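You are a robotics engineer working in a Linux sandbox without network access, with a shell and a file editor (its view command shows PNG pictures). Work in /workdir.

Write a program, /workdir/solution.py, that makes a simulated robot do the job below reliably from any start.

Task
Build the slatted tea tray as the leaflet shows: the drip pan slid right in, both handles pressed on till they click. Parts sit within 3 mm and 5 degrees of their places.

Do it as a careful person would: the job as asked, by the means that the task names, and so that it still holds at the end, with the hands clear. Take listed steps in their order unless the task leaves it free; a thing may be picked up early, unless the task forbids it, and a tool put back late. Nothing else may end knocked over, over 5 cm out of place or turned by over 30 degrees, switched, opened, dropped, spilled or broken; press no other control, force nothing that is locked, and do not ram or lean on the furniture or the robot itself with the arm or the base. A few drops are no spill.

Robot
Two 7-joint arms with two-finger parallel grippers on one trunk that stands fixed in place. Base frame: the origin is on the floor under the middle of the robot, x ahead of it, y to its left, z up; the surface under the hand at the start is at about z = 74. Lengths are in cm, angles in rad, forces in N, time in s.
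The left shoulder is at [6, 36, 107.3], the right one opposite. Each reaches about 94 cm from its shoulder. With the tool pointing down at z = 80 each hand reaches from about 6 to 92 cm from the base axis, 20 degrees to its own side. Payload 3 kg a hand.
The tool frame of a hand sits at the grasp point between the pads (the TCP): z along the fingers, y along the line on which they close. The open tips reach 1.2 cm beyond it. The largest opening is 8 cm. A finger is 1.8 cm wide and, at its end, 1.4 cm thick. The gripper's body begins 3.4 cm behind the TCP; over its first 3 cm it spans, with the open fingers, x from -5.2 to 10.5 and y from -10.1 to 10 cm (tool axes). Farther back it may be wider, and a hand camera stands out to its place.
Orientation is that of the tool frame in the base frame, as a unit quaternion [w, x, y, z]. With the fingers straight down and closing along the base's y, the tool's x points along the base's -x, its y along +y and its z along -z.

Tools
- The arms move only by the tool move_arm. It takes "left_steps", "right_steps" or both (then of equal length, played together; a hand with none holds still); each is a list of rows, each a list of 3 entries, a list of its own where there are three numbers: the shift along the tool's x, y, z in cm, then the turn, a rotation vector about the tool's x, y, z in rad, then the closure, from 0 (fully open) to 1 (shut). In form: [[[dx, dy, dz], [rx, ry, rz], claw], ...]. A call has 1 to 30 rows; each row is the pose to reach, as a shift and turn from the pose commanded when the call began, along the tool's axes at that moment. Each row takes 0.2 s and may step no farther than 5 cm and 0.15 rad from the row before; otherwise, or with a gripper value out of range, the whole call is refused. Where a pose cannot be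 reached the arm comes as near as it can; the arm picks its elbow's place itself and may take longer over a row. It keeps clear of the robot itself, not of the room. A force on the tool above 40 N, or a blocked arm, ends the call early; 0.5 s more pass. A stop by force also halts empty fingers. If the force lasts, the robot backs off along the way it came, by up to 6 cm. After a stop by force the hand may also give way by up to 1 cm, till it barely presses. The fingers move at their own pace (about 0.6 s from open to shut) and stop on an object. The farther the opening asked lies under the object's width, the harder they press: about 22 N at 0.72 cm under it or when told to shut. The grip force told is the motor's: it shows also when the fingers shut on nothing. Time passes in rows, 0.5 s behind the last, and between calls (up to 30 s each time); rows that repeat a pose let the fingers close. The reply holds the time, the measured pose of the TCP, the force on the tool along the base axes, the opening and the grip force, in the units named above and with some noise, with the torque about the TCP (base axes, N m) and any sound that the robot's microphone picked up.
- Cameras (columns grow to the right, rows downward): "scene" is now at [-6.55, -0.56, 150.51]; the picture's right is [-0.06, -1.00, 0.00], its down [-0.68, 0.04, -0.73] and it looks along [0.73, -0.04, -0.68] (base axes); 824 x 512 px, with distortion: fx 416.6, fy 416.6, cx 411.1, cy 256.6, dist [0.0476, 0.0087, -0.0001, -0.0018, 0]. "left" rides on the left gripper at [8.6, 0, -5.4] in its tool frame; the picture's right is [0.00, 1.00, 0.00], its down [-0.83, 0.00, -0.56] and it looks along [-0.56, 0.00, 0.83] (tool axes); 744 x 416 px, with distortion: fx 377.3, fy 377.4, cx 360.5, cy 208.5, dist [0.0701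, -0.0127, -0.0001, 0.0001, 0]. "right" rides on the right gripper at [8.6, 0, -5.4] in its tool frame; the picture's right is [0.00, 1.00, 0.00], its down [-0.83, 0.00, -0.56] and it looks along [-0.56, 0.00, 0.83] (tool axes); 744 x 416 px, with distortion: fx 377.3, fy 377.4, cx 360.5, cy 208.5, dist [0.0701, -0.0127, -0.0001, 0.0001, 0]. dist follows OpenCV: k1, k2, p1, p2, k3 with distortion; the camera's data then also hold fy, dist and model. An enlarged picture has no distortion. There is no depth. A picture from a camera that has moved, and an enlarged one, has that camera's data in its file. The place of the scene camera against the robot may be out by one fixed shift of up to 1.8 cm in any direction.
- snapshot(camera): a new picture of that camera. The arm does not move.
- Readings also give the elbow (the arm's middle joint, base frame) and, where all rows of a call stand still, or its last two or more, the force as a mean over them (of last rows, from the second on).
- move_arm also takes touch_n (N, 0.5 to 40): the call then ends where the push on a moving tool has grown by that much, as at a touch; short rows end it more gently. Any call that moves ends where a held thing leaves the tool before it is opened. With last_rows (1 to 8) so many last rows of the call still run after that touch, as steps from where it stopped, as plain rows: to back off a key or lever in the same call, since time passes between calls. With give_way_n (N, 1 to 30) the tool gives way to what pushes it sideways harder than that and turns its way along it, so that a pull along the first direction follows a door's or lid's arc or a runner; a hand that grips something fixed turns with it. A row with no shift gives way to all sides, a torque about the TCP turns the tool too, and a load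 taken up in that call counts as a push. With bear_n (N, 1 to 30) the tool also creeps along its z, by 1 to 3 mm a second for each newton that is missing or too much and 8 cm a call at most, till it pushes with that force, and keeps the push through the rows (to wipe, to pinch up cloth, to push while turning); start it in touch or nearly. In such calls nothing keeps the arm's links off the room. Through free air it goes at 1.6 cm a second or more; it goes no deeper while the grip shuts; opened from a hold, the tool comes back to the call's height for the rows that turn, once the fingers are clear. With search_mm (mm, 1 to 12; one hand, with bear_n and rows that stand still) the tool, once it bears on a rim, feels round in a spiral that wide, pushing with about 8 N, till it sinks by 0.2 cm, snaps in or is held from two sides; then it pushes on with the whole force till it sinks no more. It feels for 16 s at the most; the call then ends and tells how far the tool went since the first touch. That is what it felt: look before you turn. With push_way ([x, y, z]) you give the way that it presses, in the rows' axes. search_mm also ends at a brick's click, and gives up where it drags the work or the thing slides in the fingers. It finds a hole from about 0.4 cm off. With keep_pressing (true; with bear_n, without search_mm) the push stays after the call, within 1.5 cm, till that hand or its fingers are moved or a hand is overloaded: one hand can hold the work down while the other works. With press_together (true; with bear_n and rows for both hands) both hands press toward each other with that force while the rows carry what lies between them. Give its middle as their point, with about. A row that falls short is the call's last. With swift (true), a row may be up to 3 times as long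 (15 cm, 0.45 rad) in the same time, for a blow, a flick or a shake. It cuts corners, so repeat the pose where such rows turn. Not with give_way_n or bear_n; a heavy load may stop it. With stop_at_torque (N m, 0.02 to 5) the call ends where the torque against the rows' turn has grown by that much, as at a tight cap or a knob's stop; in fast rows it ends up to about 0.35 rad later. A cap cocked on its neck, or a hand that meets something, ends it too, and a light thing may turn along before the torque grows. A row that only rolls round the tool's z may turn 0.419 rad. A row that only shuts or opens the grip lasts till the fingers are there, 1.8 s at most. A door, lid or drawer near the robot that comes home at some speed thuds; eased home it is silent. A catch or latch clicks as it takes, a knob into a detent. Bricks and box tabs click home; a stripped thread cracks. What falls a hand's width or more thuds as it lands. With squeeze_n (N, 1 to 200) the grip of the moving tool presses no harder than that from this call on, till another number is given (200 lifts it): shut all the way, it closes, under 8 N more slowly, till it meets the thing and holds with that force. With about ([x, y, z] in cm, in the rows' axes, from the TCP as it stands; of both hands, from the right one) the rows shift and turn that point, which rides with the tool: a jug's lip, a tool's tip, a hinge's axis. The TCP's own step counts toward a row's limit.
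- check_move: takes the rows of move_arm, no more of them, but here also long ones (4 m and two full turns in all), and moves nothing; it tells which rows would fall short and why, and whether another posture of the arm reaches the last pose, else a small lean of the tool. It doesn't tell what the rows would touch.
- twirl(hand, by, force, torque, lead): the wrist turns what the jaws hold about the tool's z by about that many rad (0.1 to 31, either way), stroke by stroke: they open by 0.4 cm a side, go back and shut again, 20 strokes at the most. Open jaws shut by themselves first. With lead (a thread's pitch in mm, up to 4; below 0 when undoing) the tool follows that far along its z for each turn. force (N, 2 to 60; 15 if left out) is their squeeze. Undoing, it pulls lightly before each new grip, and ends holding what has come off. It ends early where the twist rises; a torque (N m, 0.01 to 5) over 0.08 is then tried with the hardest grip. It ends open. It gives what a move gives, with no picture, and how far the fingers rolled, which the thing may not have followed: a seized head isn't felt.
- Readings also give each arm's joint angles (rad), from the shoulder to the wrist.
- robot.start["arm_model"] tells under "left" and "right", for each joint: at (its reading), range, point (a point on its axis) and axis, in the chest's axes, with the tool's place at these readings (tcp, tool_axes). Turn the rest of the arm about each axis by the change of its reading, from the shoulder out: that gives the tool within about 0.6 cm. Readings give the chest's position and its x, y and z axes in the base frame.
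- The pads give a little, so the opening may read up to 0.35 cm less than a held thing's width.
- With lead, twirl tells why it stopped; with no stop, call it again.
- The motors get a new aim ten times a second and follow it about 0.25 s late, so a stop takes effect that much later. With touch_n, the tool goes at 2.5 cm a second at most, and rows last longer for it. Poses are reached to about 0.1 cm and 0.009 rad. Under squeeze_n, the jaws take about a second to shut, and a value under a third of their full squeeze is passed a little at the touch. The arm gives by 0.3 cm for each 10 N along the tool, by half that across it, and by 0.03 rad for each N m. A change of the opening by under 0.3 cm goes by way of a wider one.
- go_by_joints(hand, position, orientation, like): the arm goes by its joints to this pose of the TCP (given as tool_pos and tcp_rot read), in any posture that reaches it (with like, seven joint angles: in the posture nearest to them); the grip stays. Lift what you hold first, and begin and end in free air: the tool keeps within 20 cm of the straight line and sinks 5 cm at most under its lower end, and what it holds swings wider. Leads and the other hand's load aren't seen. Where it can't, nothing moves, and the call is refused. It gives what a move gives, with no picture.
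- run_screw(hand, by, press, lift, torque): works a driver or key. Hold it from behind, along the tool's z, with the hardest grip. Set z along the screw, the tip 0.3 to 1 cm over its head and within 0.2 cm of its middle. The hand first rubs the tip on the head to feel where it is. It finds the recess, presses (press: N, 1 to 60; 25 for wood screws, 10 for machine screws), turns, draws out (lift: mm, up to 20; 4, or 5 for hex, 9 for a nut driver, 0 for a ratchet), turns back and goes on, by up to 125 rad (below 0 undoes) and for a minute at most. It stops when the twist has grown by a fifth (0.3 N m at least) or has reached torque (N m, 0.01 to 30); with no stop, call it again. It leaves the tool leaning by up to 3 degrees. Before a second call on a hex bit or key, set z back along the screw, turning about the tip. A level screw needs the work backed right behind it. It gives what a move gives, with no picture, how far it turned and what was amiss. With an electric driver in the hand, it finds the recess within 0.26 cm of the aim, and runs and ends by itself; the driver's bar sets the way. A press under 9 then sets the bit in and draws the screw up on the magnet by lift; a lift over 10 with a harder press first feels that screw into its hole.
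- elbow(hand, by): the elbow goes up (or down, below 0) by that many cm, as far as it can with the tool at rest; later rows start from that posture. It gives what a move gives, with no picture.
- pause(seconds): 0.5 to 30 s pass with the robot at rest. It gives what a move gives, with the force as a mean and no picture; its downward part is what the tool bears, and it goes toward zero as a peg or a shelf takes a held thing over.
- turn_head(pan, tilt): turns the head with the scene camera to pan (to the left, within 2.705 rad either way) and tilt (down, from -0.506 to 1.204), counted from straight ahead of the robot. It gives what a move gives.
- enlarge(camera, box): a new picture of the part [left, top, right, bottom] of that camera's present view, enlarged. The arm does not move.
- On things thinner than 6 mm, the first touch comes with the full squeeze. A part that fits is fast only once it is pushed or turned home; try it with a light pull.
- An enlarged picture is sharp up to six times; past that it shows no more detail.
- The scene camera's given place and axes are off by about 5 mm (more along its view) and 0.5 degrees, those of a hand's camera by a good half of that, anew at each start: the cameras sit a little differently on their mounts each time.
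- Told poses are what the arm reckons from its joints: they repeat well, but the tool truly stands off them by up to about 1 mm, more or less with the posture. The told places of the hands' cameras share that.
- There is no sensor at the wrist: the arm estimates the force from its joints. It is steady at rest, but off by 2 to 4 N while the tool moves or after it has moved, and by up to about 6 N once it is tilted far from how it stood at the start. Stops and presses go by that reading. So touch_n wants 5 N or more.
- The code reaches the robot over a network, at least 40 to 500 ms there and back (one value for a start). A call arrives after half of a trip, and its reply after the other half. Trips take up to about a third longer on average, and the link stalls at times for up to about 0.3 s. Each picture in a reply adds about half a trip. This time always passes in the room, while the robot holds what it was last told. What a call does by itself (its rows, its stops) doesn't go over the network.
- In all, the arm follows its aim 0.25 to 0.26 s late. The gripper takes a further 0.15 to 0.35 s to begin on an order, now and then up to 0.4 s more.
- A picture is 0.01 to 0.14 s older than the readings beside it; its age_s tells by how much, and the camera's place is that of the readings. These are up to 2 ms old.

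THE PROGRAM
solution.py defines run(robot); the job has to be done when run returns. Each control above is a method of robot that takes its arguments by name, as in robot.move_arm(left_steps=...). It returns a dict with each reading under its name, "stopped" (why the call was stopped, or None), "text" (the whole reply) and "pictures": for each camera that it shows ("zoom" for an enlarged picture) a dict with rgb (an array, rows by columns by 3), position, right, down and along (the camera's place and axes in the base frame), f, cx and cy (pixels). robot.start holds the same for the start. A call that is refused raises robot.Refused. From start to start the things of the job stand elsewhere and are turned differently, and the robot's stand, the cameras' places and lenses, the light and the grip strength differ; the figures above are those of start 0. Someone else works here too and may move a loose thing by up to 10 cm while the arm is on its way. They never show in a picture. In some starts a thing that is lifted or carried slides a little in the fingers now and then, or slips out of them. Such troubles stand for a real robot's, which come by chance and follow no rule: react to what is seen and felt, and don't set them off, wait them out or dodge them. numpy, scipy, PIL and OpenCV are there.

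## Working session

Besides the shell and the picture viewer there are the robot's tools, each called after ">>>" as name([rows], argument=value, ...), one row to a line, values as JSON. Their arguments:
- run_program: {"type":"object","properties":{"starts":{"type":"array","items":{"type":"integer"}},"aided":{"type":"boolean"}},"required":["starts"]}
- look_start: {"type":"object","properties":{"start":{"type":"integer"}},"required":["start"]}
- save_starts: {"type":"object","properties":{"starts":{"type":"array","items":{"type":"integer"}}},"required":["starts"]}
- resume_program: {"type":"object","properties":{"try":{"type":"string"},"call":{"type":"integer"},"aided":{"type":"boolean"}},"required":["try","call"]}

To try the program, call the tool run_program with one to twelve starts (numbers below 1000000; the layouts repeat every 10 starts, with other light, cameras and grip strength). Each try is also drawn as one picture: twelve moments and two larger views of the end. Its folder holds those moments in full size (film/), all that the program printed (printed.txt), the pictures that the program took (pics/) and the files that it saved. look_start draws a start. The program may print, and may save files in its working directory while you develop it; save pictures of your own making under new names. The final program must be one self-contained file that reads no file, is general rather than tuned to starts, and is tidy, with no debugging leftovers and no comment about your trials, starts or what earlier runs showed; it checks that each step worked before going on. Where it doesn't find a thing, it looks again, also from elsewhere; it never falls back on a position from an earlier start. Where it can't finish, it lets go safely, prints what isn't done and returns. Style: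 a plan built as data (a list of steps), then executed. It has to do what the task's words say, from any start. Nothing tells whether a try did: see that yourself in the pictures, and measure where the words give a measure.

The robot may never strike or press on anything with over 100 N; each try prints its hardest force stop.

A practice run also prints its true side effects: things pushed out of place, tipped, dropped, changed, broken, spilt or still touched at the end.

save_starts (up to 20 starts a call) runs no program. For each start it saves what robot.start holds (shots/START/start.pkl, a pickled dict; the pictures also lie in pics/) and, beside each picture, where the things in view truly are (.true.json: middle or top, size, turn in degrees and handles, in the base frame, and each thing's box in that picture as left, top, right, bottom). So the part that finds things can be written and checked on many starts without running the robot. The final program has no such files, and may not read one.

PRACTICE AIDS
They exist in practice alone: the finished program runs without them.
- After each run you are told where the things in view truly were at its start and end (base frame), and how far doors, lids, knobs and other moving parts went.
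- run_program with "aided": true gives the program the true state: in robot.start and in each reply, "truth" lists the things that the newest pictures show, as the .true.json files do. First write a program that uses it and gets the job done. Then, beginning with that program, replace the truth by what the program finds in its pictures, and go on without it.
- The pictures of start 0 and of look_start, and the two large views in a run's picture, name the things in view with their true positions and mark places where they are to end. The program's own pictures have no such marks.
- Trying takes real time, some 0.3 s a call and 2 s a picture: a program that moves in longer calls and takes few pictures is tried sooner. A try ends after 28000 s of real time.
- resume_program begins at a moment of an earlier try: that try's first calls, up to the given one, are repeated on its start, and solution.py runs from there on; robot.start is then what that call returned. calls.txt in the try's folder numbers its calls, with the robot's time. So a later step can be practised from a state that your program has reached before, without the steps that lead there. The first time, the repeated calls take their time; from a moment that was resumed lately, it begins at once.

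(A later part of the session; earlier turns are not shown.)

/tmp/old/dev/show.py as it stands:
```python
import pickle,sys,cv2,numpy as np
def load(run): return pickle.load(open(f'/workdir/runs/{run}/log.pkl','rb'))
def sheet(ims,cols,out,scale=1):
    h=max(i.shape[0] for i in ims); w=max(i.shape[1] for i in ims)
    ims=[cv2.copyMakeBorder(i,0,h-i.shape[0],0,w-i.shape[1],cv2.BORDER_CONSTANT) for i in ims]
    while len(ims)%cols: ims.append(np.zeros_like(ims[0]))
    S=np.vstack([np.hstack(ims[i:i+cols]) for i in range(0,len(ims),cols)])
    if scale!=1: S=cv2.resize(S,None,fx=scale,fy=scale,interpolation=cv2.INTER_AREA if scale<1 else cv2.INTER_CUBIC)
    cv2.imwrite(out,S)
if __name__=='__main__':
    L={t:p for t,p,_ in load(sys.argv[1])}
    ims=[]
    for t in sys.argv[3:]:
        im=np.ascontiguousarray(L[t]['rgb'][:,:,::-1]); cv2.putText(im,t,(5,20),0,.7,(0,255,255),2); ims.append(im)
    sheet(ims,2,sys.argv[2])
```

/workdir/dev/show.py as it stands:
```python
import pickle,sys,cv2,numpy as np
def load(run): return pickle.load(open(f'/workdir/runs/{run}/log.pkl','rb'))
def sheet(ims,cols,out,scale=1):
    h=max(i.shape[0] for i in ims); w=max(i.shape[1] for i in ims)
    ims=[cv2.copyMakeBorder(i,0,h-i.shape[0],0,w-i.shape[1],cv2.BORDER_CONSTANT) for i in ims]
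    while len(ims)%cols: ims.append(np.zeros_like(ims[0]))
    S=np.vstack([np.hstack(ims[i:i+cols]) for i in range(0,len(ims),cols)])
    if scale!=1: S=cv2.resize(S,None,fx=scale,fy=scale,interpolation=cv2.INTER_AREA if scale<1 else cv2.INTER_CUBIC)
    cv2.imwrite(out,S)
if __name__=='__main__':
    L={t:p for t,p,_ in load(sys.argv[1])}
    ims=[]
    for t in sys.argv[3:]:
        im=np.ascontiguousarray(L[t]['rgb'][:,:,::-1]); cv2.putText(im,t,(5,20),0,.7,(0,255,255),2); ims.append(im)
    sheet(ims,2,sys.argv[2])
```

```bash
cd /workdir; sed -n 381,720p src/e_job.py
```

```text
    def slide_in(self, step):
        arm = self.right
        for pan in [part for part in self.table.loose if part.kind == "pan" and part.overlaps(self.frame)]:
            x, y, _, _, _, yaw = numbers(inv(self.frame.pose @ step.seat) @ pan.pose)
            if abs(x) < 1.0 and abs(yaw) < 10.0 and y > -4.0:
                return self.push_home(-y) if self.done else self.pinch_home()
            if abs(x) < 4.0 and abs(yaw) < 30.0 and y < 0.0:
                self.draw_out(pan, y + 17.5)
        self.fetch("pan")
        self.stand_frame([FRAME_ROOM, PAN_ROOM], self.sliding_costs)
        self.view_slot(1.0)
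        seat, held = self.bring(step, rigid(y=-16.0, z=1.5))
        self.load = None

        def at(y, z):
            return seat @ rigid(y=y, z=z) @ held

        arm.move(at(-15.2, -0.1), at(-13.2, 0.4), at(-12.0, 0.15), pace=0.3, touch_n=12.0)
        arm.move(at(-3.6, 0.1), pace=0.6, touch_n=12.0)
        arm.open(2.6)
        self.pinch_home()

    def draw_out(self, pan, way):
        """Pull a pan that has stuck in the slot straight back."""
        arm = self.right
        for grip in self.table.usable(arm, pan, PANEL_GRIPS)[:1]:
            self.pick(arm, pan, grip)
            self.load = None
            arm.feel(rigid(*(-way * pan.pose[:3, Y])) @ raised(arm.aim, 0.5), pace=0.6, touch_n=15.0)
            arm.open(grip.opening)
            self.survey()

    def view_slot(self, within):
        view = self.look_at(self.right, self.frame.pose @ rigid(y=-4.0, z=3.0), 0.0, 24.0)
        self.locate_frame(view, within)
        return view

    def pinch_home(self):
        """Squeeze the pan's front against the frame's wall, which takes it right in."""
        arm = self.right
        self.view_slot(2.0)
        pinch = max((self.frame.pose @ grip.held for grip in PINCHES),
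                    key=lambda pose: min(arm.slack(pose), 4.0) - 0.02 * abs(arm.twist(pose)))
        wide = rigid(*(-1.9 * self.frame.pose[:3, Y])) @ pinch
        arm.set_opening(WIDEST)
        self.travel(arm, raised(wide, 4.5))
        arm.move(wide, pinch, pace=0.6, touch_n=12.0)
        arm.shut_on(2.4)
        arm.open(4.2)

    def push_home(self, out):
        """The bearers leave no room for a pinch, so push on the pan's knob till the frame gives way."""
        arm = self.right
        start, end = (self.frame.pose @ rigid(y=y, z=1.3 + TIP, yaw=90) for y in (-13.0 - out, -11.7))
        arm.set_opening(0.0)
        self.travel(arm, raised(start, 7.0))
        arm.move(raised(start, 2.5), pace=1.5)
        arm.move(start, pace=0.5, touch_n=8.0)
        arm.feel(end, pace=0.3, touch_n=12.0)
        arm.move(start, pace=0.6)

    def lower_in(self, step):
        """A bearer goes in by one corner first, which finds the pocket's end and side for it."""
        arm = self.right
        self.stand_frame([FRAME_ROOM, FINGER_ROOM], self.laying_costs)
        seat, held = self.bring(step, rigid(x=-4.0, z=7.0))
        rim, side = WALL_TOP - POCKET_FLOOR, np.sign(arm.outward(seat) @ seat[:3, Y])

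        def at(x, y, z, roll, pitch):
            corner = tilted((-9.69, -0.65 * side, 0), roll=roll * side, pitch=pitch)
            return seat @ rigid(x, y * side, rim + z) @ corner @ held

        arm.move(at(0.2, 0.25, 4.4, 0, 0), at(0.2, 0.25, 1.6, 15, -2.5), at(0.2, 0.25, 0.5, 15, -2.5), pace=1.0)
        arm.move(at(0.2, 0.25, -0.28, 15, -2.5), at(-0.16, 0.25, -0.28, 15, -2.5), at(-0.16, 0.25, -0.28, 15, 0),
                 at(-0.16, -0.15, -0.32, 15, 0), at(-0.16, -0.22, -0.4, 0, 0), pace=0.15)
        arm.feel(at(-0.14, -0.2, -rim - 0.1, 0, 0), pace=0.3, touch_n=8.0)
        arm.open(2.2)

    def lay_in(self, step):
        """A slat is held by its very top, so that the fingers can open once it is felt to be in its notches."""
        arm = self.right
        self.stand_frame([FRAME_ROOM, FINGER_ROOM], self.laying_costs)
        seat, held = self.bring(step, rigid(x=-1.0, z=5.5))
        inward = np.sign((self.frame.pose - seat)[:3, 3] @ seat[:3, Y])
        clear = SLAT_HEIGHT + 0.08 + TIP - held[Z, 3]

        def at(x, y, z, pitch=0.0):
            return seat @ rigid(x, y * inward, z) @ tilted((-6.7, 0, 0), pitch=pitch) @ held

        arm.move(at(0.28, 0, 3.6, -3.5), at(0.28, 0, 2.1, -3.5), pace=1.0)
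        arm.move(at(0.28, 0, 1.2, -3.5), at(-0.14, 0, 1.2, -3.5), at(-0.14, 0, 1.05), pace=0.15)
        for y in (0.0, 0.16, -0.16, 0.0, 0.3, -0.3):
            arm.move(at(-0.06, y, 1.05), pace=0.15)
            arm.feel(at(-0.06, y, 0.3), pace=0.12, touch_n=6.0)
            if (arm.pose - at(0, 0, 0.56))[Z, 3] < 0:
                arm.move(at(-0.06, y, clear), pace=0.15)
                return arm.open(1.65)
            arm.move(at(-0.06, y, 1.05), pace=0.3)
        raise Trouble("it does not go into its notches")

    def press_on(self, step):
        """A handle is felt onto its dowels and pressed till it clicks."""
        arm = self.right
        self.stand_frame([FRAME_ROOM, FINGER_ROOM], self.laying_costs)
        seat, held = self.bring(step, rigid(x=-1.0, z=4.5))
        arm.move(raised(seat, 2.5) @ held, raised(seat, 1.4) @ held, pace=0.6)
        snaps = self.link.snaps
        arm.play([arm.aim], bear_n=20.0, search_mm=4.0)
        if self.link.snaps == snaps and np.linalg.norm((arm.pose - seat @ held)[:3, 3]) > 0.45:
            raise Trouble("it has missed its dowels")
        arm.open(2.6)

    def over(self, place, z, x=0.0):
        """The right hand's pose with its fingertips at that point over a place."""
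        hands = (place @ rigid(x, 0.0, z + TIP, yaw=yaw) for yaw in (0, 180))
        return min(hands, key=lambda hand: abs(self.right.twist(hand) - 30))

    def press(self, step, x=0.0):
        self.tap(self.over(self.frame.pose @ step.seat, HANDLE_HEIGHT, x), 22.0, 1.2)

    def click_home(self, step):
        """Press with the fingertips on handles that sit in place, till each of them has been heard to hold."""
        handles = [other for other in (step, *self.done) if other.kind == "handle"]
        for handle, x in itertools.product(handles, (0.0, -1.5, 1.5)):
            if self.link.snaps - self.link.pops < len(handles):
                self.press(handle, x)
        if self.link.snaps - self.link.pops < len(handles):
            raise Trouble("it has not clicked home")

    def offset(self, view, step):
        """How far a view shows the step's part from its seat, and how well it shows it."""
        seat, shape = self.frame.pose @ step.seat, SHAPES[step.kind]
        others = [part.solid() for part in [self.frame, *self.fitted] if not np.allclose(part.pose, seat)]
        # A pan that stands out by the thickness of its front has an edge just where that of a seated one would be.
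        poses = [refine(view, shape, seat @ rigid(y=-out), {X: 0.2, Y: 0.1, Z: 0.2, PITCH: 1.0, YAW: 0.7}, others)
                 for out in ((0.0, 1.3) if step.kind == "pan" else (0.0,))]
        fits = [(numbers(inv(seat) @ pose), likeness(view, shape, pose, others)) for pose in poses]
        return max(fits, key=lambda fit: fit[1].fit)

    def sits(self, step):
        """Whether a picture, taken from the side, shows the step's part in its seat."""
        arm, seat = self.right, self.frame.pose @ step.seat
        side = np.sign((self.frame.pose - seat)[:3, 3] @ seat[:3, Y]) * (-1 if step.kind == "pan" else 1)
        along = arm.aim if apart(arm.aim, seat) < 3.0 and not arm.resting else self.over(seat, 0.0)
        twist = arm.twist(along)
        if along is arm.aim:
            arm.move(raised(arm.aim, 4.0))
        arm.set_opening(WIDEST)
        view = self.look_at(arm, seat @ rigid(y=7.0 * side, z=1.0), twist, 22.0)
        self.locate_frame(view, 1.0, [(seat, SHAPES[step.kind].boxes)])
        off, like = self.offset(view, step)
        limits = 0.27, 0.16 if step.kind == "pan" else 0.27, 0.27, 2.5, 2.5, 2.5
        return max(like.edges, like.fit) > 0.62 and (np.abs(off) < limits).all()

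    def confirm(self, steps):
        for step in steps:
            if not self.sits(step):
                self.done.remove(step)
                raise Trouble(f"the {step.name} has come out of its place")

    def recheck(self):
        """If the frame has been moved or meddled with since the last step, see that all is still in place in it."""
        pose = self.frame.pose
        if self.checked is None or apart(pose, self.checked) > 2.0 or turn_between(pose, self.checked) > 6.0:
            self.confirm(self.done)
            self.checked = self.frame.pose

    def tick_off(self, step):
        self.click_home(step)
        self.done.append(step)
        if self.checked is not None or len(self.done) == 1:
            self.checked = self.frame.pose
        self.table.update(self.frame, self.fitted)

    # -- parts that have gone astray

    def pan_in_slot(self):
        view = self.view_slot(2.0)
        others = [part.solid() for part in [self.frame, *self.fitted]]
        fits = [fit_lying(view, Part("pan", self.frame.pose @ rigid(y=-out) @ PAN_SEAT), 1.6, others)
                for out in (0.0, 3.0, 6.0, 9.0)]
        pan, like = max(fits, key=lambda fit: fit[1].score)
        return [pan] if like.score > 0.6 else []

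    def hunt(self, kind):
        """Look from several sides where the head camera shows unexplained wood, and where it cannot see."""
        table, colour, known = self.table, SHAPES[kind].colour, [self.frame, *self.fitted, *self.table.loose]
        scene = Clues(table.ground.view, colour, known, self.level)
        spots = table.over((*Ground.LOW, self.level + 1.0), (*Ground.HIGH, self.level + 7.5), 0.6)
        spots = spots[scene.at(spots) > 0.8]
        places = [self.frame.pose[:3, 3] + (x, 0.0, 3.0) for x in (0.0, 12.0)]
        if len(spots) > 30:
            places.insert(0, spots[np.argmax(spatial.KDTree(spots).query_ball_point(spots, 6.0, return_length=True))])
        for place in places:
            arm = self.left if place[Y] > 8.0 else self.right
            arm.set_opening(WIDEST)
            views = [self.look_at(arm, rigid(*place), twist, 26.0) for twist in (-75.0, 0.0, 75.0, 150.0)]
            clues = [scene, *(Clues(view, colour, known, self.level) for view in views)]
            spots = table.over((*place[:2] - 15.0, self.level + 0.6), (*place[:2] + 15.0, self.level + 11.0), 0.5)
            stray, merit = find_stray(clues, kind, spots)
            if merit > 0.3:
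                ways = [stray.pose @ rigid(yaw=yaw) for yaw in ((0, 180) if kind == "pan" else (0,))]
                return stray.at(max(ways, key=lambda pose: sum(likeness(v, stray.shape, pose).edges for v in views)))
        return None

    def skim(self, slat, in_notches=False):
        """Pinch what stands proud of the frame of a slat that has sunk into it.

        One that leans a little in its notches is stood up by that and drops in. One that leans too far to be pinched
        is rolled with a stroke across it. Any other is laid on the table.
        """
        arm = self.right
        hand = self.over(rigid(*slat.pose[:2, 3], self.level, yaw=heading(slat.pose)), WALL_TOP + 0.08)
        arm.set_opening(3.8)
        self.travel(arm, raised(hand, 2.5))
        arm.feel(hand, pace=0.3, touch_n=8.0)
        arm.open(0.0)
        if arm.width < 0.9:
            self.stroke = -self.stroke
            arm.feel(hand @ rigid(y=self.stroke), pace=0.15, touch_n=20.0)
        elif in_notches and arm.width < 1.36:
            arm.open(arm.width + 0.45)
        else:
            arm.held_width, held = arm.width, inv(slat.pose) @ hand
            arm.move(raised(hand, 2.5), pace=0.5)
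            self.load = Move(slat.at(raised(slat.pose, 2.5)), slat.pose, arm, Grip(held, held, 1.6, 2.8, 0.0))
            self.let_go()

    def settle(self, step):
        """Help a part that is all but in place."""
        if step.kind == "handle":
            self.press(step)
        else:
            self.skim(Part(step.kind, self.frame.pose @ step.seat), in_notches=True)
        if not self.sits(step):
            raise Trouble(f"the {step.name} does not settle")
        self.tick_off(step)

    def take_up(self, stray):
        """Lay a stray part in the open."""
        print(f"taking up the stray {stray.kind}")
        lacking, on_frame = self.missing()[stray.kind], stray.overlaps(self.frame)
        grips = stray_grips(stray, (0.3, 0.65, 1.0) if on_frame else (0.3, 0.65), self.dice)
        move = self.table.free_place(stray, self.arms, grips=grips)
        _, _, z, _, pitch, _ = numbers(inv(self.frame.pose) @ stray.pose)
        if on_frame:
            self.checked = None
        # The dark slats leave the fingers no room beside a pale one.
        cramped = stray.kind == "pale slat" or stray.kind == "dark slat" and not move.grip
        if cramped and on_frame and POCKET_FLOOR < z < WALL_TOP - 0.5 and abs(pitch) < 8.0:
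            self.skim(stray)
        elif move.grip:
            self.approach(move.arm, stray, move.grip)
            self.grasp(move.arm, stray, move.grip, doubt=0.7)
            self.put_down(move)
            self.tipped += [stray.at(move.goal)] * (stray.roll > 0)
        else:
            self.push([stray])
        self.survey()
        if self.missing()[stray.kind] >= lacking:
            raise Trouble(f"the stray {stray.kind} does not lie in the open yet")

    def retrieve(self, kind):
        """Go after a part that the head camera does not make out."""
        if kind == "pan" and (pans := self.pan_in_slot()):
            self.table.loose += pans
        elif stray := self.hunt(kind):
            for step in (step for step in self.pending if step.kind == kind and kind not in ("pan", "bearer")):
                off = numbers(inv(self.frame.pose @ step.seat) @ stray.pose)
                if not stray.roll and (np.abs([*off[:YAW], wrap(2 * off[YAW]) / 2]) < (0.5, 0.45, 1.1, 1, 6, 5)).all():
                    return self.settle(step)
            self.take_up(stray)

    def take_stock(self):
        """With the hands free, see where everything lies, and go after the parts that are missing."""
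        self.let_go()
        if self.scene_shift is None:
            self.get_bearings()
        self.survey()
        while self.pending and self.pending[0].kind in self.missing() and self.sits(self.pending[0]):
            self.tick_off(self.pending[0])
        for kind in SHAPES:
            for _ in range(self.missing()[kind]):
                if kind in self.missing():
                    self.retrieve(kind)

    def execute(self):
        """Work through the plan. After a trouble, take stock and go on with the first step that is not done."""
        troubles, afresh = collections.Counter(), True
        while self.pending and troubles[step := self.pending[0]] < ATTEMPTS:
            try:
                if afresh:
                    self.take_stock()
                if step in self.pending:
                    step.method(self, step)
                    if not self.sits(step):
                        raise Trouble("it does not sit in its place")
                    self.tick_off(step)
                if not self.pending:
                    self.confirm(other for other in self.plan if other.kind == "pan")
                afresh = False
            except Trouble as trouble:
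                print(f"{step.name}: {trouble}")
                troubles[step] += 1
                afresh = True

    def finish(self):
        """Leave the hands clear, and tell what is not done."""
        with contextlib.suppress(Trouble):
            self.let_go()
            for arm in self.arms:
                arm.rest(self.level + TRAVEL_HEIGHT)
        print("Not done: " + ", ".join(step.name for step in self.pending) if self.pending else "The tray is built.")


SLAT_LEVEL = POCKET_FLOOR + NOTCH_FLOOR
PLAN = [
    Step("drip pan", "pan", PAN_SEAT, Job.slide_in),
    Step("back bearer", "bearer", rigid(y=BEARER_Y, z=POCKET_FLOOR), Job.lower_in),
    Step("front bearer", "bearer", rigid(y=-BEARER_Y, z=POCKET_FLOOR), Job.lower_in),
    *(Step(f"{kind} in notch {k + 1}", kind, rigid(x=NOTCH_X[k], z=SLAT_LEVEL, yaw=90), Job.lay_in)
      for kind, notches in (("dark slat", (0, 2, 4)), ("pale slat", (1, 3, 5))) for k in notches),
    Step("left handle", "handle", rigid(x=-DOWEL_X, z=WALL_TOP, yaw=90), Job.press_on),
    Step("right handle", "handle", rigid(x=DOWEL_X, z=WALL_TOP, yaw=90), Job.press_on),
]


def run(robot):
    job = Job(robot, PLAN)
    try:
        job.execute()
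    finally:
        job.finish()
```

```bash
cd /workdir; cat dev/lg.sh; cat dev/tail.py; grep -v "^ *[0-9]* *move_arm" runs/046_start92/log.txt | cut -c1-200 | head -120
```

```text
#!/bin/bash
# lg.sh RUN from to : compact log
awk -v a=${2:-0} -v b=${3:-99999} '{if($1 ~ /^[0-9]+$/) n=$1} n>=a && n<=b' /workdir/runs/$1/log.txt | grep -v '^  File\|^    \|snapshot\|enlarge\|go_b' | sed 's/  */ /g; s/the commanded pose now lies.*//; s/the force on the tool changed by as much as was asked/TOUCH/' | cut -c1-${4:-170}


# ======== dev recorder (not part of the final program)
import pickle as _pk, time as _tm, traceback as _tb
_LOG=open('log.txt','w'); _REC=[]; _N=[0]
np.set_printoptions(precision=2,suppress=True,linewidth=250)
_print=print
_T0=_tm.time()
def _say(*a): _LOG.write(' '.join(str(b) for b in a)+'\n'); _LOG.flush()
def print(*a): _say('##',_N[0],*a); _REC.append(('print',_N[0],[str(b) for b in a]))
class _Rob:
    def __init__(s,r): s.r=r; s.start=r.start; s.Refused=r.Refused
    def __getattr__(s,name):
        def f(**k):
            _N[0]+=1
            try: rep=getattr(s.r,name)(**k)
            except s.Refused as e: _say(_N[0],name,'REFUSED',e); raise
            _REC.append(('call',_N[0],name,k,{a:({c:{x:y for x,y in p.items() if x!='rgb'} for c,p in b.items()} if a=='pictures' else b) for a,b in rep.items()}))
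            h='left' if 'left_steps' in k or k.get('hand')=='left' else 'right'
            if name in('snapshot','enlarge'): _say(_N[0],name,k['camera'])
            else:
                T=rigid(*rep[h+'_tool_pos']);T[:3,:3]=Rotation.from_quat(np.roll(rep[h+'_tcp_rot'],-1)).as_matrix()
                extra=[l for l in rep['text'].split('\n') if l and not l.startswith(('left_','right_','time_s','chest','head','truth','right joints allow','left joints allow'))]
                _say(_N[0],h[0],name[:4],len(k.get(h+'_steps',[])),{a:b for a,b in k.items() if not a.endswith('steps') and a not in('hand','position','orientation','like')} or '',numbers(T@TOOL),'w',rep[h+'_gripper_width'],'F',rep[h+'_force'],'t',rep['time_s'],rep['stopped'] or '',*[e[:200] for e in extra if e!=rep['stopped']])
            return rep
        return f
_View=View.__init__
def _vi(s,*a,**k): _View(s,*a,**k); s.n=_N[0]
View.__init__=_vi
_lk=likeness
def likeness(view,shape,pose,blockers=()):
    r=_lk(view,shape,pose,blockers); kind=[k if not r else (k,r) for k,v in SHAPES.items() for r in (0,*ROLLS[k]) if Part(k,None,r).shape is shape][0]
    _REC.append(('fit',view.n,kind,pose.copy(),view.pose.copy(),list(blockers),list(view.fingers),view.white,(r.edges,r.outline,r.ends,r.count)))
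    if view.fingers and not _Q[0]: _say('   fit',view.n,kind,numbers(pose),np.array([r.edges,r.outline,r.ends]),r.count)
    return r
_Q=[0]; _fh=fit_held
def fit_held(v,sh,p,d):
    _Q[0]=1; n=len(_REC); r=_fh(v,sh,p,d); del _REC[n:]; _REC.append(('held',_N[0],[w.n for w in v],[k for k in SHAPES if SHAPES[k] is sh][0],p,d))
    for w in v: likeness(w,sh,w.pose@inv(v[-1].pose)@p@tilted((0,0,1.4),pitch=r[0][4])@rigid(*r[0][:4],0,r[0][5]))
    _Q[0]=0; return r
_gb=Job.get_bearings
def _gb2(s): _gb(s); _say('   bearings level %.2f'%s.level,'mount',numbers(s.right.mount),numbers(s.left.mount),'shift',np.array(s.scene_shift),'frame',numbers(s.frame.pose))
Job.get_bearings=_gb2
_sv=Job.survey
def _sv2(s):
    _sv(s); _say('   survey real %d cpu %d frame'%(_tm.time()-_T0,_tm.process_time()),numbers(s.frame.pose)[[0,1,5]],*[p.kind[:6]+(str(p.roll) if p.roll else '')+str(numbers(p.pose)[[0,1,5]].round().astype(int).tolist()).replace(' ','') for p in s.table.loose])
    _REC.append(('state',_N[0],dict(level=s.level,shift=s.scene_shift,mount=s.right.mount,frame=s.frame.pose,done=len(s.done),whites=[a.white for a in s.arms])))
Job.survey=_sv2
_run=run
def run(robot):
    try: _run(_Rob(robot))
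    except BaseException as e:
        _say(_tb.format_exc()); _print('EXC',repr(e)[:300],'at call',_N[0])
    finally:
        _pk.dump(_REC,open('rec.pkl','wb'))
        for r in _REC:
            if r[0]=='print' and not str(r[2][0]).startswith('moving'): _print(r[1],*r[2])
_as=any_side_up
def any_side_up(v,part,b=()):
    _Q[0]=1; n=len(_REC); r=_as(v,part,b); _Q[0]=0
    sc={}
    for f in _REC[n:]: sc[f[2]]=max(sc.get(f[2],0),float(f[8][0]+f[8][1]))
    likeness(v,r[0].shape,r[0].pose,b); _say('   sides',{k if isinstance(k,str) else k[1]:round(x,2) for k,x in sc.items()}); return r
_of=Job.offset
def _of2(s,v,st):
    r=_of(s,v,st); print('moving:',st.name,r[0].round(2),round(float(r[1].edges),2)); return r
Job.offset=_of2
_fs=find_stray
def find_stray(*a):
    r=_fs(*a); print('moving: stray',r[0] and (r[0].roll,numbers(r[0].pose)),r[1]); return r
_fh2=fit_held
def fit_held(*a):
    r=_fh2(*a); print('moving: held',*r); return r
1 r move 1  [ 60.38 -21.57 103.82  -0.11   0.     0.11] w 8.0 F [-0.4, -0.1, 0.2] t 0.8 
2 r move 5  [ 60.34 -21.58 107.81  -0.11   0.     0.11] w 8.0 F [0.6, 0.9, -1.2] t 2.5 
3 l move 1  [ 52.43  24.45 103.67   0.     0.     0.  ] w 8.0 F [-0.5, -0.3, 0.3] t 3.3 
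4 l move 5  [ 52.4   24.42 107.62   0.     0.     0.  ] w 8.0 F [1.0, -0.5, -0.9] t 5.0 
5 r go_b 0  [ 50.   -37.   122.09   0.11  -0.11  -0.23] w 8.0 F [0.3, 0.3, -3.0] t 6.5 
6 l go_b 0  [ 50.03  37.02 122.04  -0.11   0.     0.  ] w 8.0 F [0.5, -0.5, 0.0] t 8.0 
7 r turn 0 {'pan': -0.13, 'tilt': 0.72} [ 50.01 -36.99 121.98  -0.     0.23  -0.23] w 8.0 F [0.0, -0.2, -0.5] t 9.3 
8 snapshot scene
9 enlarge scene
10 r go_b 0  [ 65.04 -24.97  95.99  -0.     0.11  -0.11] w 8.0 F [1.3, -0.6, 0.5] t 13.6 
11 r move 5  [ 73.41 -11.22  96.48   0.04   0.23  20.28] w 8.0 F [0.4, 0.9, -1.2] t 15.4 
12 snapshot right
   fit 12 frame [  80.72   -8.94   74.21    0.      0.   -111.17] [0.96 0.96 0.9 ] 990
   fit 12 frame [80.72 -8.94 74.2   0.    0.   68.83] [0.89 0.73 0.9 ] 933
13 r move 8  [ 71.08 -15.79  82.05   0.     0.   -21.09] w 0.0 F [-0.3, 0.2, 0.5] t 19.7 
14 r move 18 {'touch_n': 6.0} [ 71.04 -15.8   79.38  -0.02   0.11 -21.09] w 0.0 F [0.5, 0.1, 0.6] t 23.9 
15 r move 2  [ 70.94 -15.79  83.38  -0.02   0.11 -20.98] w 0.0 F [0.3, 0.6, 0.0] t 25.0 
## 15 drip pan: the fingertips did not meet the frame
16 r move 1  [ 70.95 -15.79  83.39  -0.02   0.11 -20.98] w 0.82 F [0.1, 0.0, -0.1] t 26.3 
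17 r move 5  [ 70.96 -15.86  87.36  -0.02   0.11 -21.09] w 0.82 F [1.3, 0.9, -0.9] t 28.0 
18 r move 4  [ 64.86 -25.02  95.96   0.    -0.34  -0.23] w 0.82 F [0.5, -0.3, -1.2] t 29.6 
19 r go_b 0  [ 50.04 -37.03 122.03  -0.    -0.11   0.11] w 0.82 F [1.1, 1.3, -0.6] t 31.8 
20 enlarge scene
21 r go_b 0  [ 65.05 -24.93  96.04  -0.11   0.     0.  ] w 0.82 F [1.0, 0.2, 0.9] t 35.8 
22 r move 3  [ 66.2  -17.27  96.49  -0.23   0.03  17.25] w 0.82 F [0.6, -0.9, 0.3] t 37.0 
23 snapshot right
   fit 23 frame [  73.65  -15.22   74.21    0.      0.   -109.38] [0.92 0.92 0.83] 995
   fit 23 frame [ 73.67 -15.22  74.2    0.     0.    70.62] [0.84 0.64 0.83] 936
24 r move 7  [ 76.61 -26.69  82.06   0.25  -0.07 -19.34] w 0.0 F [2.2, 0.7, -1.5] t 41.2 
25 r move 18 {'touch_n': 6.0} [ 76.62 -26.68  80.48   0.13  -0.09 -19.23] w 0.0 F [0.5, -0.6, -0.6] t 44.7 stopped in row 15 (right hand): the force on the tool changed by as much as was asked; the co
26 r move 1  [ 76.5  -26.74  83.29   0.11   0.02 -19.7 ] w 0.0 F [0.8, -0.7, -1.5] t 45.6 
27 r move 7  [ 71.23 -10.44  92.57  -0.26  -0.02 -63.09] w 8.0 F [2.3, 0.1, -1.5] t 47.6 
28 snapshot right
29 r move 6  [ 68.56 -13.45  92.59  -0.02   0.11 -19.23] w 8.0 F [0.8, -0.7, -1.1] t 49.8 
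30 snapshot right
31 r move 16  [ 74.34 -20.53  92.55   0.02   0.32  97.22] w 8.0 F [0.2, 0.2, -1.4] t 53.9 
32 snapshot right
33 r move 11  [ 79.05 -15.49  92.52  -0.11  -0.23 177.25] w 8.0 F [0.3, -2.1, 0.4] t 57.0 
34 snapshot right
   fit 23 frame [  73.65  -15.22   74.21    0.      0.   -109.38] [0.92 0.92 0.83] 995
   fit 28 frame [  73.8   -15.23   74.21    0.      0.   -109.31] [0.98 0.97 0.98] 927
   fit 30 frame [  73.72  -15.21   74.17    0.      0.   -109.39] [0.92 0.95 0.88] 1054
   fit 32 frame [  73.56  -15.43   74.18    0.      0.   -109.46] [0.96 0.91 0.7 ] 842
   fit 34 frame [  73.73  -15.5    74.17    0.      0.   -109.53] [0.93 0.97 0.93] 992
   fit 23 frame [  73.7   -15.36   74.08    0.      0.   -109.46] [0.91 0.92 0.83] 1000
   fit 28 frame [  73.7   -15.36   74.08    0.      0.   -109.46] [0.97 0.97 0.98] 931
   fit 30 frame [  73.7   -15.36   74.08    0.      0.   -109.46] [0.93 0.95 0.88] 1056
   fit 32 frame [  73.7   -15.36   74.08    0.      0.   -109.46] [0.96 0.91 0.71] 843
   fit 34 frame [  73.7   -15.36   74.08    0.      0.   -109.46] [0.92 0.97 0.93] 1000
35 r move 24  [ 64.95 -25.04  96.02   0.23  -0.34  -0.23] w 8.0 F [2.7, -0.3, -0.1] t 67.0 
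36 r go_b 0  [ 49.99 -37.08 122.06   0.     0.    -0.11] w 8.0 F [0.6, 0.8, -0.1] t 69.0 
37 l go_b 0  [65.   24.96 95.99  0.    0.11  0.  ] w 8.0 F [0.1, -0.1, -0.6] t 71.1 
38 l move 11  [ 63.77 -15.63  95.02   0.     0.    32.88] w 8.0 F [0.3, -0.7, -0.6] t 74.0 
39 snapshot left
40 l move 10  [ 67.94 -10.92  94.87  -0.07   0.22 -37.45] w 8.0 F [-0.3, -1.3, -0.6] t 76.9 
41 snapshot left
42 l move 10  [  71.29   -5.72   94.89   -0.02    0.16 -107.41] w 8.0 F [-0.1, -1.5, -0.2] t 79.8 
43 snapshot left
   fit 39 frame [  73.95  -15.06   73.72    0.      0.   -109.98] [0.92 0.92 0.84] 966
   fit 41 frame [  74.03  -15.33   73.79    0.      0.   -110.03] [0.92 0.98 0.96] 1045
   fit 43 frame [  73.75  -15.49   73.86    0.      0.   -109.9 ] [0.87 0.96 0.96] 855
   fit 39 frame [  73.78  -15.25   74.08    0.      0.   -109.72] [0.93 0.93 0.86] 967
   fit 41 frame [  73.78  -15.25   74.08    0.      0.   -109.72] [0.93 0.98 0.96] 1045
   fit 43 frame [  73.78  -15.25   74.08    0.      0.   -109.72] [0.86 0.96 0.96] 852
44 l move 15  [64.96 24.99 95.93 -0.12 -0.34  0.34] w 8.0 F [0.2, -0.9, -0.3] t 86.1 
45 l go_b 0  [ 49.99  37.02 122.04  -0.23  -0.34   0.12] w 8.0 F [1.6, -0.8, -0.5] t 88.1 
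46 enlarge scene
   bearings level 74.08 mount [-0.11  0.09  0.09  0.25 -0.08 -0.  ] [ 0.    0.01 -0.38  0.1  -0.14 -0.32] shift [-0.4  -0.59  0.12] frame [  73.7   -15.36   74.08    0.      0.   -109.46]
47 enlarge scene
   survey real 173 cpu 19 frame [  73.71  -15.35 -109.96] bearer[61,-19,88] bearer[64,-37,92] pan[80,-31,-171] pale s[66,30,104] pale s[64,16,170] dark s[93,23,67] dark s[85,10,4] pale s[67,8,168] dar
## 47 moving the pan with the right hand
48 r go_b 0  [ 64.96 -24.98  95.99   0.     0.23   0.  ] w 8.0 F [1.0, -1.8, -1.1] t 95.4 
49 r move 15  [ 73.3  -38.15  83.17   0.26   0.22  98.92] w 2.42 F [-0.1, 1.3, -1.0] t 99.2 
50 snapshot right
   fit 50 pan [  80.53  -31.07   74.08    0.      0.   -170.84] [0.98 0.97 0.97] 162
   sides {'pan': 1.95}
51 r move 2  [ 73.77 -38.21  78.35  -0.1   -0.24  98.92] w 2.42 F [-0.4, 0.8, 0.5] t 100.6 
52 r move 5 {'touch_n': 10.0} [ 73.82 -38.22  75.78  -0.1   -0.24  98.92] w 2.42 F [0.6, -0.4, 1.9] t 102.3 
53 r move 1  [ 73.81 -38.23  75.79  -0.01  -0.16  99.41] w 0.27 F [0.7, -0.3, 1.1] t 103.4 
54 r move 6  [ 74.18 -44.55  76.74   0.08   0.08  90.16] w 0.27 F [0.0, -0.1, -2.9] t 105.3 
55 r move 4 {'touch_n': 10.0} [ 74.25 -44.48  75.8    0.     0.    90.16] w 0.27 F [0.5, -0.1, -0.7] t 106.8 
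56 r move 1  [ 74.23 -44.46  75.69   0.16  -0.    90.16] w 2.38 F [1.6, 1.3, -0.3] t 108.0 
57 r move 16  [ 64.96 -24.98  95.97  -0.34  -0.23  -0.11] w 2.38 F [-0.6, 0.4, -0.5] t 111.9 
58 r go_b 0  [ 49.97 -37.03 121.98   0.11  -0.11  -0.  ] w 2.38 F [1.2, -0.1, -0.7] t 114.0 
59 enlarge scene
   survey real 225 cpu 24 frame [  73.71  -15.36 -109.92] bearer[61,-19,88] bearer[64,-37,92] pan[81,-38,180] pale s[66,30,104] dark s[93,23,67] pale s[64,16,170] dark s[85,10,4] pale s[67,8,168] dark
## 59 moving the pan with the right hand
60 r go_b 0  [ 64.98 -25.03  95.93  -0.11   0.11   0.11] w 2.38 F [-0.1, -0.5, -1.0] t 120.8 
61 r move 25  [ 83.5  -38.41  83.35   0.12  -0.23 179.54] w 2.57 F [0.0, 0.0, -0.1] t 126.6 
62 snapshot right
   fit 62 pan [  81.9   -38.48   74.08    0.      0.   -179.88] [0.88 0.9  0.3 ] 222
   sides {'pan': 1.78}
63 r move 2  [ 84.06 -38.53  78.56   0.11  -0.11 180.  ] w 2.57 F [-1.8, 0.5, -0.1] t 128.0 
64 r move 5 {'touch_n': 10.0} [  84.15  -38.45   75.89    0.11   -0.11 -179.89] w 2.57 F [0.3, -0.4, -1.4] t 129.7 
65 r move 1  [ 84.14 -38.49  75.87   0.11  -0.11 180.  ] w 1.17 F [-0.7, -1.0, -0.8] t 131.0 
66 r move 6  [  79.66  -38.47   76.8    -0.34    0.11 -179.89] w 1.17 F [-0.4, -0.1, 0.5] t 132.9 
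67 r move 4 {'touch_n': 10.0} [  79.7   -38.5    75.88    0.11   -0.   -179.77] w 1.17 F [-1.4, 0.1, -1.3] t 134.3 
68 r move 1  [  79.7   -38.5    75.88    0.11   -0.   -179.77] w 2.57 F [-1.1, -0.2, 0.1] t 135.6 
69 r move 26  [ 66.16 -26.1   95.21   0.2   -0.26  14.36] w 2.57 F [0.0, -0.5, 0.1] t 141.4 
70 r move 2  [ 64.92 -25.06  96.    -0.11  -0.34   0.11] w 2.57 F [0.5, -0.5, -0.5] t 142.5 
71 r go_b 0  [ 49.97 -37.   122.02   0.11  -0.11  -0.  ] w 2.57 F [1.1, 0.3, -1.4] t 144.6 
72 enlarge scene
   survey real 282 cpu 28 frame [  73.71  -15.36 -109.91] bearer[61,-19,88] pan[77,-38,180] pale s[66,30,104] bearer[64,-37,92] dark s[93,23,67] pale s[64,16,170] dark s[85,10,4] pale s[67,8,168] dark
## 72 moving the pan with the right hand
73 r go_b 0  [ 65.04 -24.96  96.03   0.23   0.23   0.12] w 2.57 F [0.5, -0.3, -1.1] t 151.2 
74 r move 14  [ 69.05 -44.41  83.23   0.     0.   -90.32] w 2.38 F [1.0, 0.3, 0.1] t 154.9 
75 snapshot right
   fit 75 pan [  77.4   -38.42   74.08    0.      0.   -179.86] [0.88 0.94 0.93] 204
   sides {'pan': 1.82}
76 r move 2  [ 69.61 -44.42  78.31   0.     0.   -89.92] w 2.38 F [1.0, -0.6, 1.5] t 156.2 
77 r move 5 {'touch_n': 10.0} [ 69.61 -44.43  75.72   0.     0.   -89.92] w 2.38 F [-0.7, -1.0, 0.7] t 158.0 
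78 r move 1  [ 69.6  -44.44  75.76  -0.08  -0.08 -89.92] w 0.27 F [-0.5, -1.2, 1.1] t 159.2 
79 r move 6  [ 74.2  -44.51  76.72  -0.16   0.   -89.92] w 0.27 F [-0.4, 0.9, -0.2] t 161.1 
80 r move 4 {'touch_n': 10.0} [ 74.16 -44.5   75.76   0.16  -0.   -89.84] w 0.27 F [0.6, -0.7, -0.9] t 162.6 
81 r move 1  [ 74.16 -44.51  75.78   0.16  -0.   -89.84] w 2.38 F [0.3, -0.9, 0.6] t 164.0 
82 r move 16  [ 65.05 -24.96  96.     0.     0.     0.23] w 2.38 F [0.1, -0.7, -0.9] t 167.9 
83 r go_b 0  [ 49.94 -37.05 122.02   0.    -0.23  -0.11] w 2.38 F [0.8, -1.2, -1.8] t 170.0 
84 enlarge scene
   survey real 329 cpu 33 frame [  73.71  -15.35 -109.9 ] bearer[61,-19,88] pan[81,-38,180] bearer[64,-37,92] pale s[66,30,104] dark s[93,23,67] pale s[64,16,170] dark s[85,10,4] pale s[67,8,168] dark
## 84 moving the pan with the right hand
```

```bash
cd /workdir; ls runs/046_start92 runs/046_start92/pics | head -40; cat dev/ov.py; cat dev/t_plan.py | head -60; cat dev/t_mc.py
```

```text
runs/046_start92:
calls.txt
film
film.png
log.txt
pics
printed.txt
rec.pkl
solution.py

runs/046_start92/pics:
000_left.json
000_left.png
000_right.json
000_right.png
000_scene.json
000_scene.png
009_scene.json
009_scene.png
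010_zoom.json
010_zoom.png
014_right.json
014_right.png
024_zoom.json
024_zoom.png
028_right.json
028_right.png
035_right.json
035_right.png
037_right.json
037_right.png
040_right.json
040_right.png
042_right.json
042_right.png
049_left.json
049_left.png
051_left.json
051_left.png
054_left.json
# usage: ov.py RUN n[,n..] [scale] [cols] : pictures of calls n with the fits drawn (n+ 'r' raw, 'c' colour maps)
import sys,glob,json,pickle; sys.path.insert(0,'dev')
from show import sheet
for f in sorted(glob.glob('/workdir/src/*.py')): exec(open(f).read())
np.set_printoptions(precision=2,suppress=True,linewidth=200)
def rec(run): return pickle.load(open(f'/workdir/runs/{run}/rec.pkl','rb'))
def picture(run,R,n):
    c=[r for r in R if r[0]=='call' and r[1]==n][0]; (cam,p),=c[4]['pictures'].items()
    calls=[r[1] for r in R if r[0]=='call' and r[4].get('pictures')]; fs=[f for f in sorted(glob.glob(f'/workdir/runs/{run}/pics/*.png'),key=lambda f:int(f.split('/')[-1].split('_')[0])) if '/000_' not in f]
    f=fs[len(fs)-len(calls)+calls.index(n)]
    return dict(p,rgb=cv2.imread(f)[:,:,::-1].copy())
def view(run,R,n):
    fits=[r for r in R if r[0]=='fit' and r[1]==n]; p=picture(run,R,n)
    v=View(p,white=fits[0][7] if fits else None,fingers=fits[0][6] if fits else ())
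    if fits: v.pose=fits[-1][4]
    return v,p,fits
if __name__=='__main__':
    run=sys.argv[1];R=rec(run);ims=[]
    for t in sys.argv[2].split(','):
        v,p,fits=view(run,R,int(t.rstrip('rc')));im=p['rgb'][:,:,::-1].copy()
        if t[-1]=='c': im=(np.dstack([v.wood[k] for k in('dark','frame','pale')])*255).astype(np.uint8)
        im=cv2.resize(im,None,fx=2,fy=2,interpolation=cv2.INTER_CUBIC)
        last={}
        for f in fits: last[f[2] if v.fingers else len(last)]=f
        for f in (last.values() if t[-1]!='r' else ()):
            if not v.fingers and sum(f[8][:3])<2.1: continue
            for u,w in Edges(v,SHAPES[f[2]] if isinstance(f[2],str) else SHAPES[f[2][0]].rolled(f[2][1]),inv(v.pose)@f[3],f[5]).pixels: cv2.circle(im,(int(2*u+1),int(2*w+1)),1,(255,255,0) if f[2]=='frame' else (0,255,0),-1)
        cv2.putText(im,t,(5,40),0,1.4,(0,255,255),3);ims.append(im)
    sheet(ims,int(sys.argv[4]) if len(sys.argv)>4 else 2,'/workdir/pics/a.png',float(sys.argv[3]) if len(sys.argv)>3 else .5)
import sys,time; sys.path.insert(0,'dev')
from t_survey import true_parts,load,sheet
import glob,pickle
for f in sorted(glob.glob('src/*.py')): exec(open(f).read())
np.set_printoptions(precision=1,suppress=True,linewidth=200)
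class R: Refused=KeyError
class Dry(Job):
    def survey(s): s.table=Table(s.g,s.top,s.leaflet,s.frame,s.fitted,s.loose)
    def shift(s,m):
        n=lambda p:numbers(p)[[0,1,5]].round().astype(int).tolist()
        gg=numbers(m.grip.taking)
        s.out.append(f'{m.arm.side[0].upper()}:{m.part.kind[:6]}{n(m.part.pose)}>{n(m.goal)}'+(f'g{gg[[0,1,3,4]].round().astype(int).tolist()}' if m.grip.cost else '')+f'c{m.cost:.1f}')
        s.check(m.arm,m.part,m.grip,m.goal)
        if m.part is s.table.frame: s.frame=Part('frame',m.goal)
        else: m.part.pose=m.goal
        s.survey()
    def check(s,arm,part,grip,goal):
        class A(Arm):
            pose=aim=part.pose@grip.held
            def move(a,*g,**k): a.pose=g[-1]
            def play(a,p,**k): a.pose=p[-1]
            def line(a,*r):
                a.r=r; return Arm.line(a,*r)
        a=A(s.link,arm.side,None); s.convey(a,part,grip,goal)
        pass
    def recheck(s): pass
    def push(s,ps):
        ways=[(w,p) for p in ps for w in s.table.pushes(p,s.arms,s.dice)]
        if not ways: raise Trouble('NOPUSH')
        (c,(arm,a,b)),p=min(ways,key=lambda w:w[0][0]); s.out.append('PUSH'); p.pose=rigid(*(0.75*(b-a)[:3,3]))@p.pose; s.survey()
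for k in map(int,sys.argv[1:] or range(10)):
    L={t:p for t,p,_ in load(f'004_start{k}')};tr=true_parts(L['truth']);r=R();r.start=pickle.load(open(f'shots/{k}/start.pkl','rb'))
    j=Dry(r,PLAN);v=View(L['table']);j.g=g=Ground(v,74.);j.out=[]
    f=max([either_way(v,Part('frame',p),2.) for p in guess_frame(g)],key=lambda f:f[1].score)[0];v.pose=rigid(*(tr[0].pose-f.pose)[:3,3])@v.told
    j.top,j.leaflet=g.top_and_leaflet(tr);j.frame=tr[0];j.loose=tr[1:];j.survey();t=time.time()
    try:
      for st in PLAN:
        if st.kind=='pan': j.fetch('pan');j.stand_frame([FRAME_ROOM,PAN_ROOM],j.sliding_costs)
        else: j.stand_frame([FRAME_ROOM,FINGER_ROOM],j.laying_costs)
        p,gs=j.fetch(st.kind);j.out.append(st.kind[0].upper()+('r' if gs[0].cost else ''));j.loose.remove(p);j.done.append(st);j.survey()
    except Trouble as e: j.out.append('TROUBLE '+str(e))
    print(k,round(time.time()-t),'leaf',g.x[j.leaflet].min(),*[s.replace(' ','') for s in j.out])
if len(sys.argv)>1:
    t=j.table;print(numbers(j.frame.pose),[(p.kind,numbers(p.pose)[[0,1,5]]) for p in j.loose if p.kind in('pan','handle','bearer')])
    for g in FRONT_WALL+BACK_WALL: h=j.frame.pose@g.taking;print(j.right.slack(h),j.right.twist(h),t.clearance(carry(h,hand_points(g.opening)),j.frame))
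    print(np.isfinite(j.sliding_costs(t.places(1.5,10.),True)).sum())
# Monte Carlo of the planner: t_mc.py first last chance
import sys,time; sys.path.insert(0,'dev')
src=open('dev/t_plan.py').read(); exec(src[:src.index('for k in map')])
_print=print
def print(*a): pass
class MC(Dry):
    def survey(s):
        s.loose=[p.at(p.true@rigid(*s.rng.normal(0,0.12,2),yaw=s.rng.normal(0,0.8))) for p in s.real]
        for a,b in zip(s.loose,s.real): a.real=b
        Dry.survey(s)
    def meddle(s,part):
        if s.rng.random()>CHANCE: return False
        real=s.frame if part.kind=='frame' else part.real
        for _ in range(50):
            a=s.rng.uniform(0,7); d=s.rng.uniform(3,10); pose=rigid(d*np.cos(a),d*np.sin(a))@part.pose@rigid(yaw=s.rng.uniform(-20,20)); q=part.at(pose)
            pts=carry(pose,underside(q.shape.bounds,1.))
            if (s.g.under(s.table.inland,pts)>1).all() and not s.g.under(s.table.leaflet,pts).any() and not any(q.overlaps(o,0.5) for o in [s.table.frame,*s.table.loose] if o is not part) and max(a.slack(pose@rigid(z=2)) for a in s.arms)>-4:
                s.out.append(f'MEDDLE:{part.kind[:6]}{numbers(pose)[[0,1,5]].round().astype(int).tolist()}')
                if part.kind=='frame': s.frame=q
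                else: real.true=pose
                s.survey(); raise Trouble('meddled')
    def shift(s,m):
        s.meddle(m.part)
        n=lambda p:numbers(p)[[0,1,5]].round().astype(int).tolist()
        s.out.append(f'{m.arm.side[0].upper()}:{m.part.kind[:6]}{n(m.part.pose)}>{n(m.goal)}')
        if m.part.kind=='frame': s.frame=Part('frame',m.goal)
        else: m.part.real.true=m.goal
        s.survey()
    def push(s,ps):
        ways=[(w,p) for p in ps for w in s.table.pushes(p,s.arms,s.dice)]
        if not ways and any(p.overlaps(s.frame,10.) for p in ps): ways=[(w,s.table.frame) for w in s.table.pushes(s.table.frame,s.arms,s.dice)]
        if not ways: s.survey(); raise Trouble('NOPUSH'+str([(p.kind,numbers(p.pose)[[0,1,5]].round()) for p in ps]))
        (c,(arm,a,b)),p=min(ways,key=lambda w:w[0][0]); s.out.append('PUSH'+p.kind[:5]); q=rigid(*(0.8*(b-a)[:3,3]))@p.pose
        if p.kind=='frame': s.frame=Part('frame',q)
        else: p.real.true=q@rigid(yaw=s.rng.normal(0,20))
        s.survey()
CHANCE=float(sys.argv[3]); cache={}
for seed in range(int(sys.argv[1]),int(sys.argv[2])):
    k=seed%10
    if k not in cache:
        L={t:p for t,p,_ in load(f'004_start{k}')};tr=true_parts(L['truth']);r=R();r.start=pickle.load(open(f'shots/{k}/start.pkl','rb'))
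        v=View(L['table']);g=Ground(v,74.)
        f=max([either_way(v,Part('frame',p),2.) for p in guess_frame(g)],key=lambda f:f[1].score)[0];v.pose=rigid(*(tr[0].pose-f.pose)[:3,3])@v.told
        cache[k]=r,g,tr,g.top_and_leaflet(tr)
    r,g,tr,(top,leaf)=cache[k]
    j=MC(r,PLAN);j.g=g;j.out=[];j.top,j.leaflet=top,leaf;j.frame=tr[0];j.rng=np.random.default_rng(seed)
    j.right.door=j.left.door=g.y[top].min()+DOOR_MARGIN
    j.real=[p.at(p.pose) for p in tr[1:]]
    for p in j.real: p.true=p.pose
    j.survey();t=time.time();ok=True
    for st in PLAN:
        for attempt in range(4):
            try:
                if st.kind=='pan': j.fetch('pan');j.stand_frame([FRAME_ROOM,PAN_ROOM],j.sliding_costs)
                else: j.stand_frame([FRAME_ROOM,FINGER_ROOM],j.laying_costs)
                p,gs=j.fetch(st.kind);j.meddle(p);j.out.append(st.kind[0].upper());j.real.remove(p.real);j.done.append(st);j.survey();break
            except Trouble as e:
                if str(e)!='meddled': j.out.append('TROUBLE '+str(e))
        else: ok=False;break
    _print(seed,'OK' if ok else 'FAIL',round(time.time()-t),*[s.replace(' ','') for s in j.out],flush=True)
```

```bash
cd /workdir; python3 dev/ov.py 046_start92 47,59,62,84 0.8 2
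```

```text
(no output)
```

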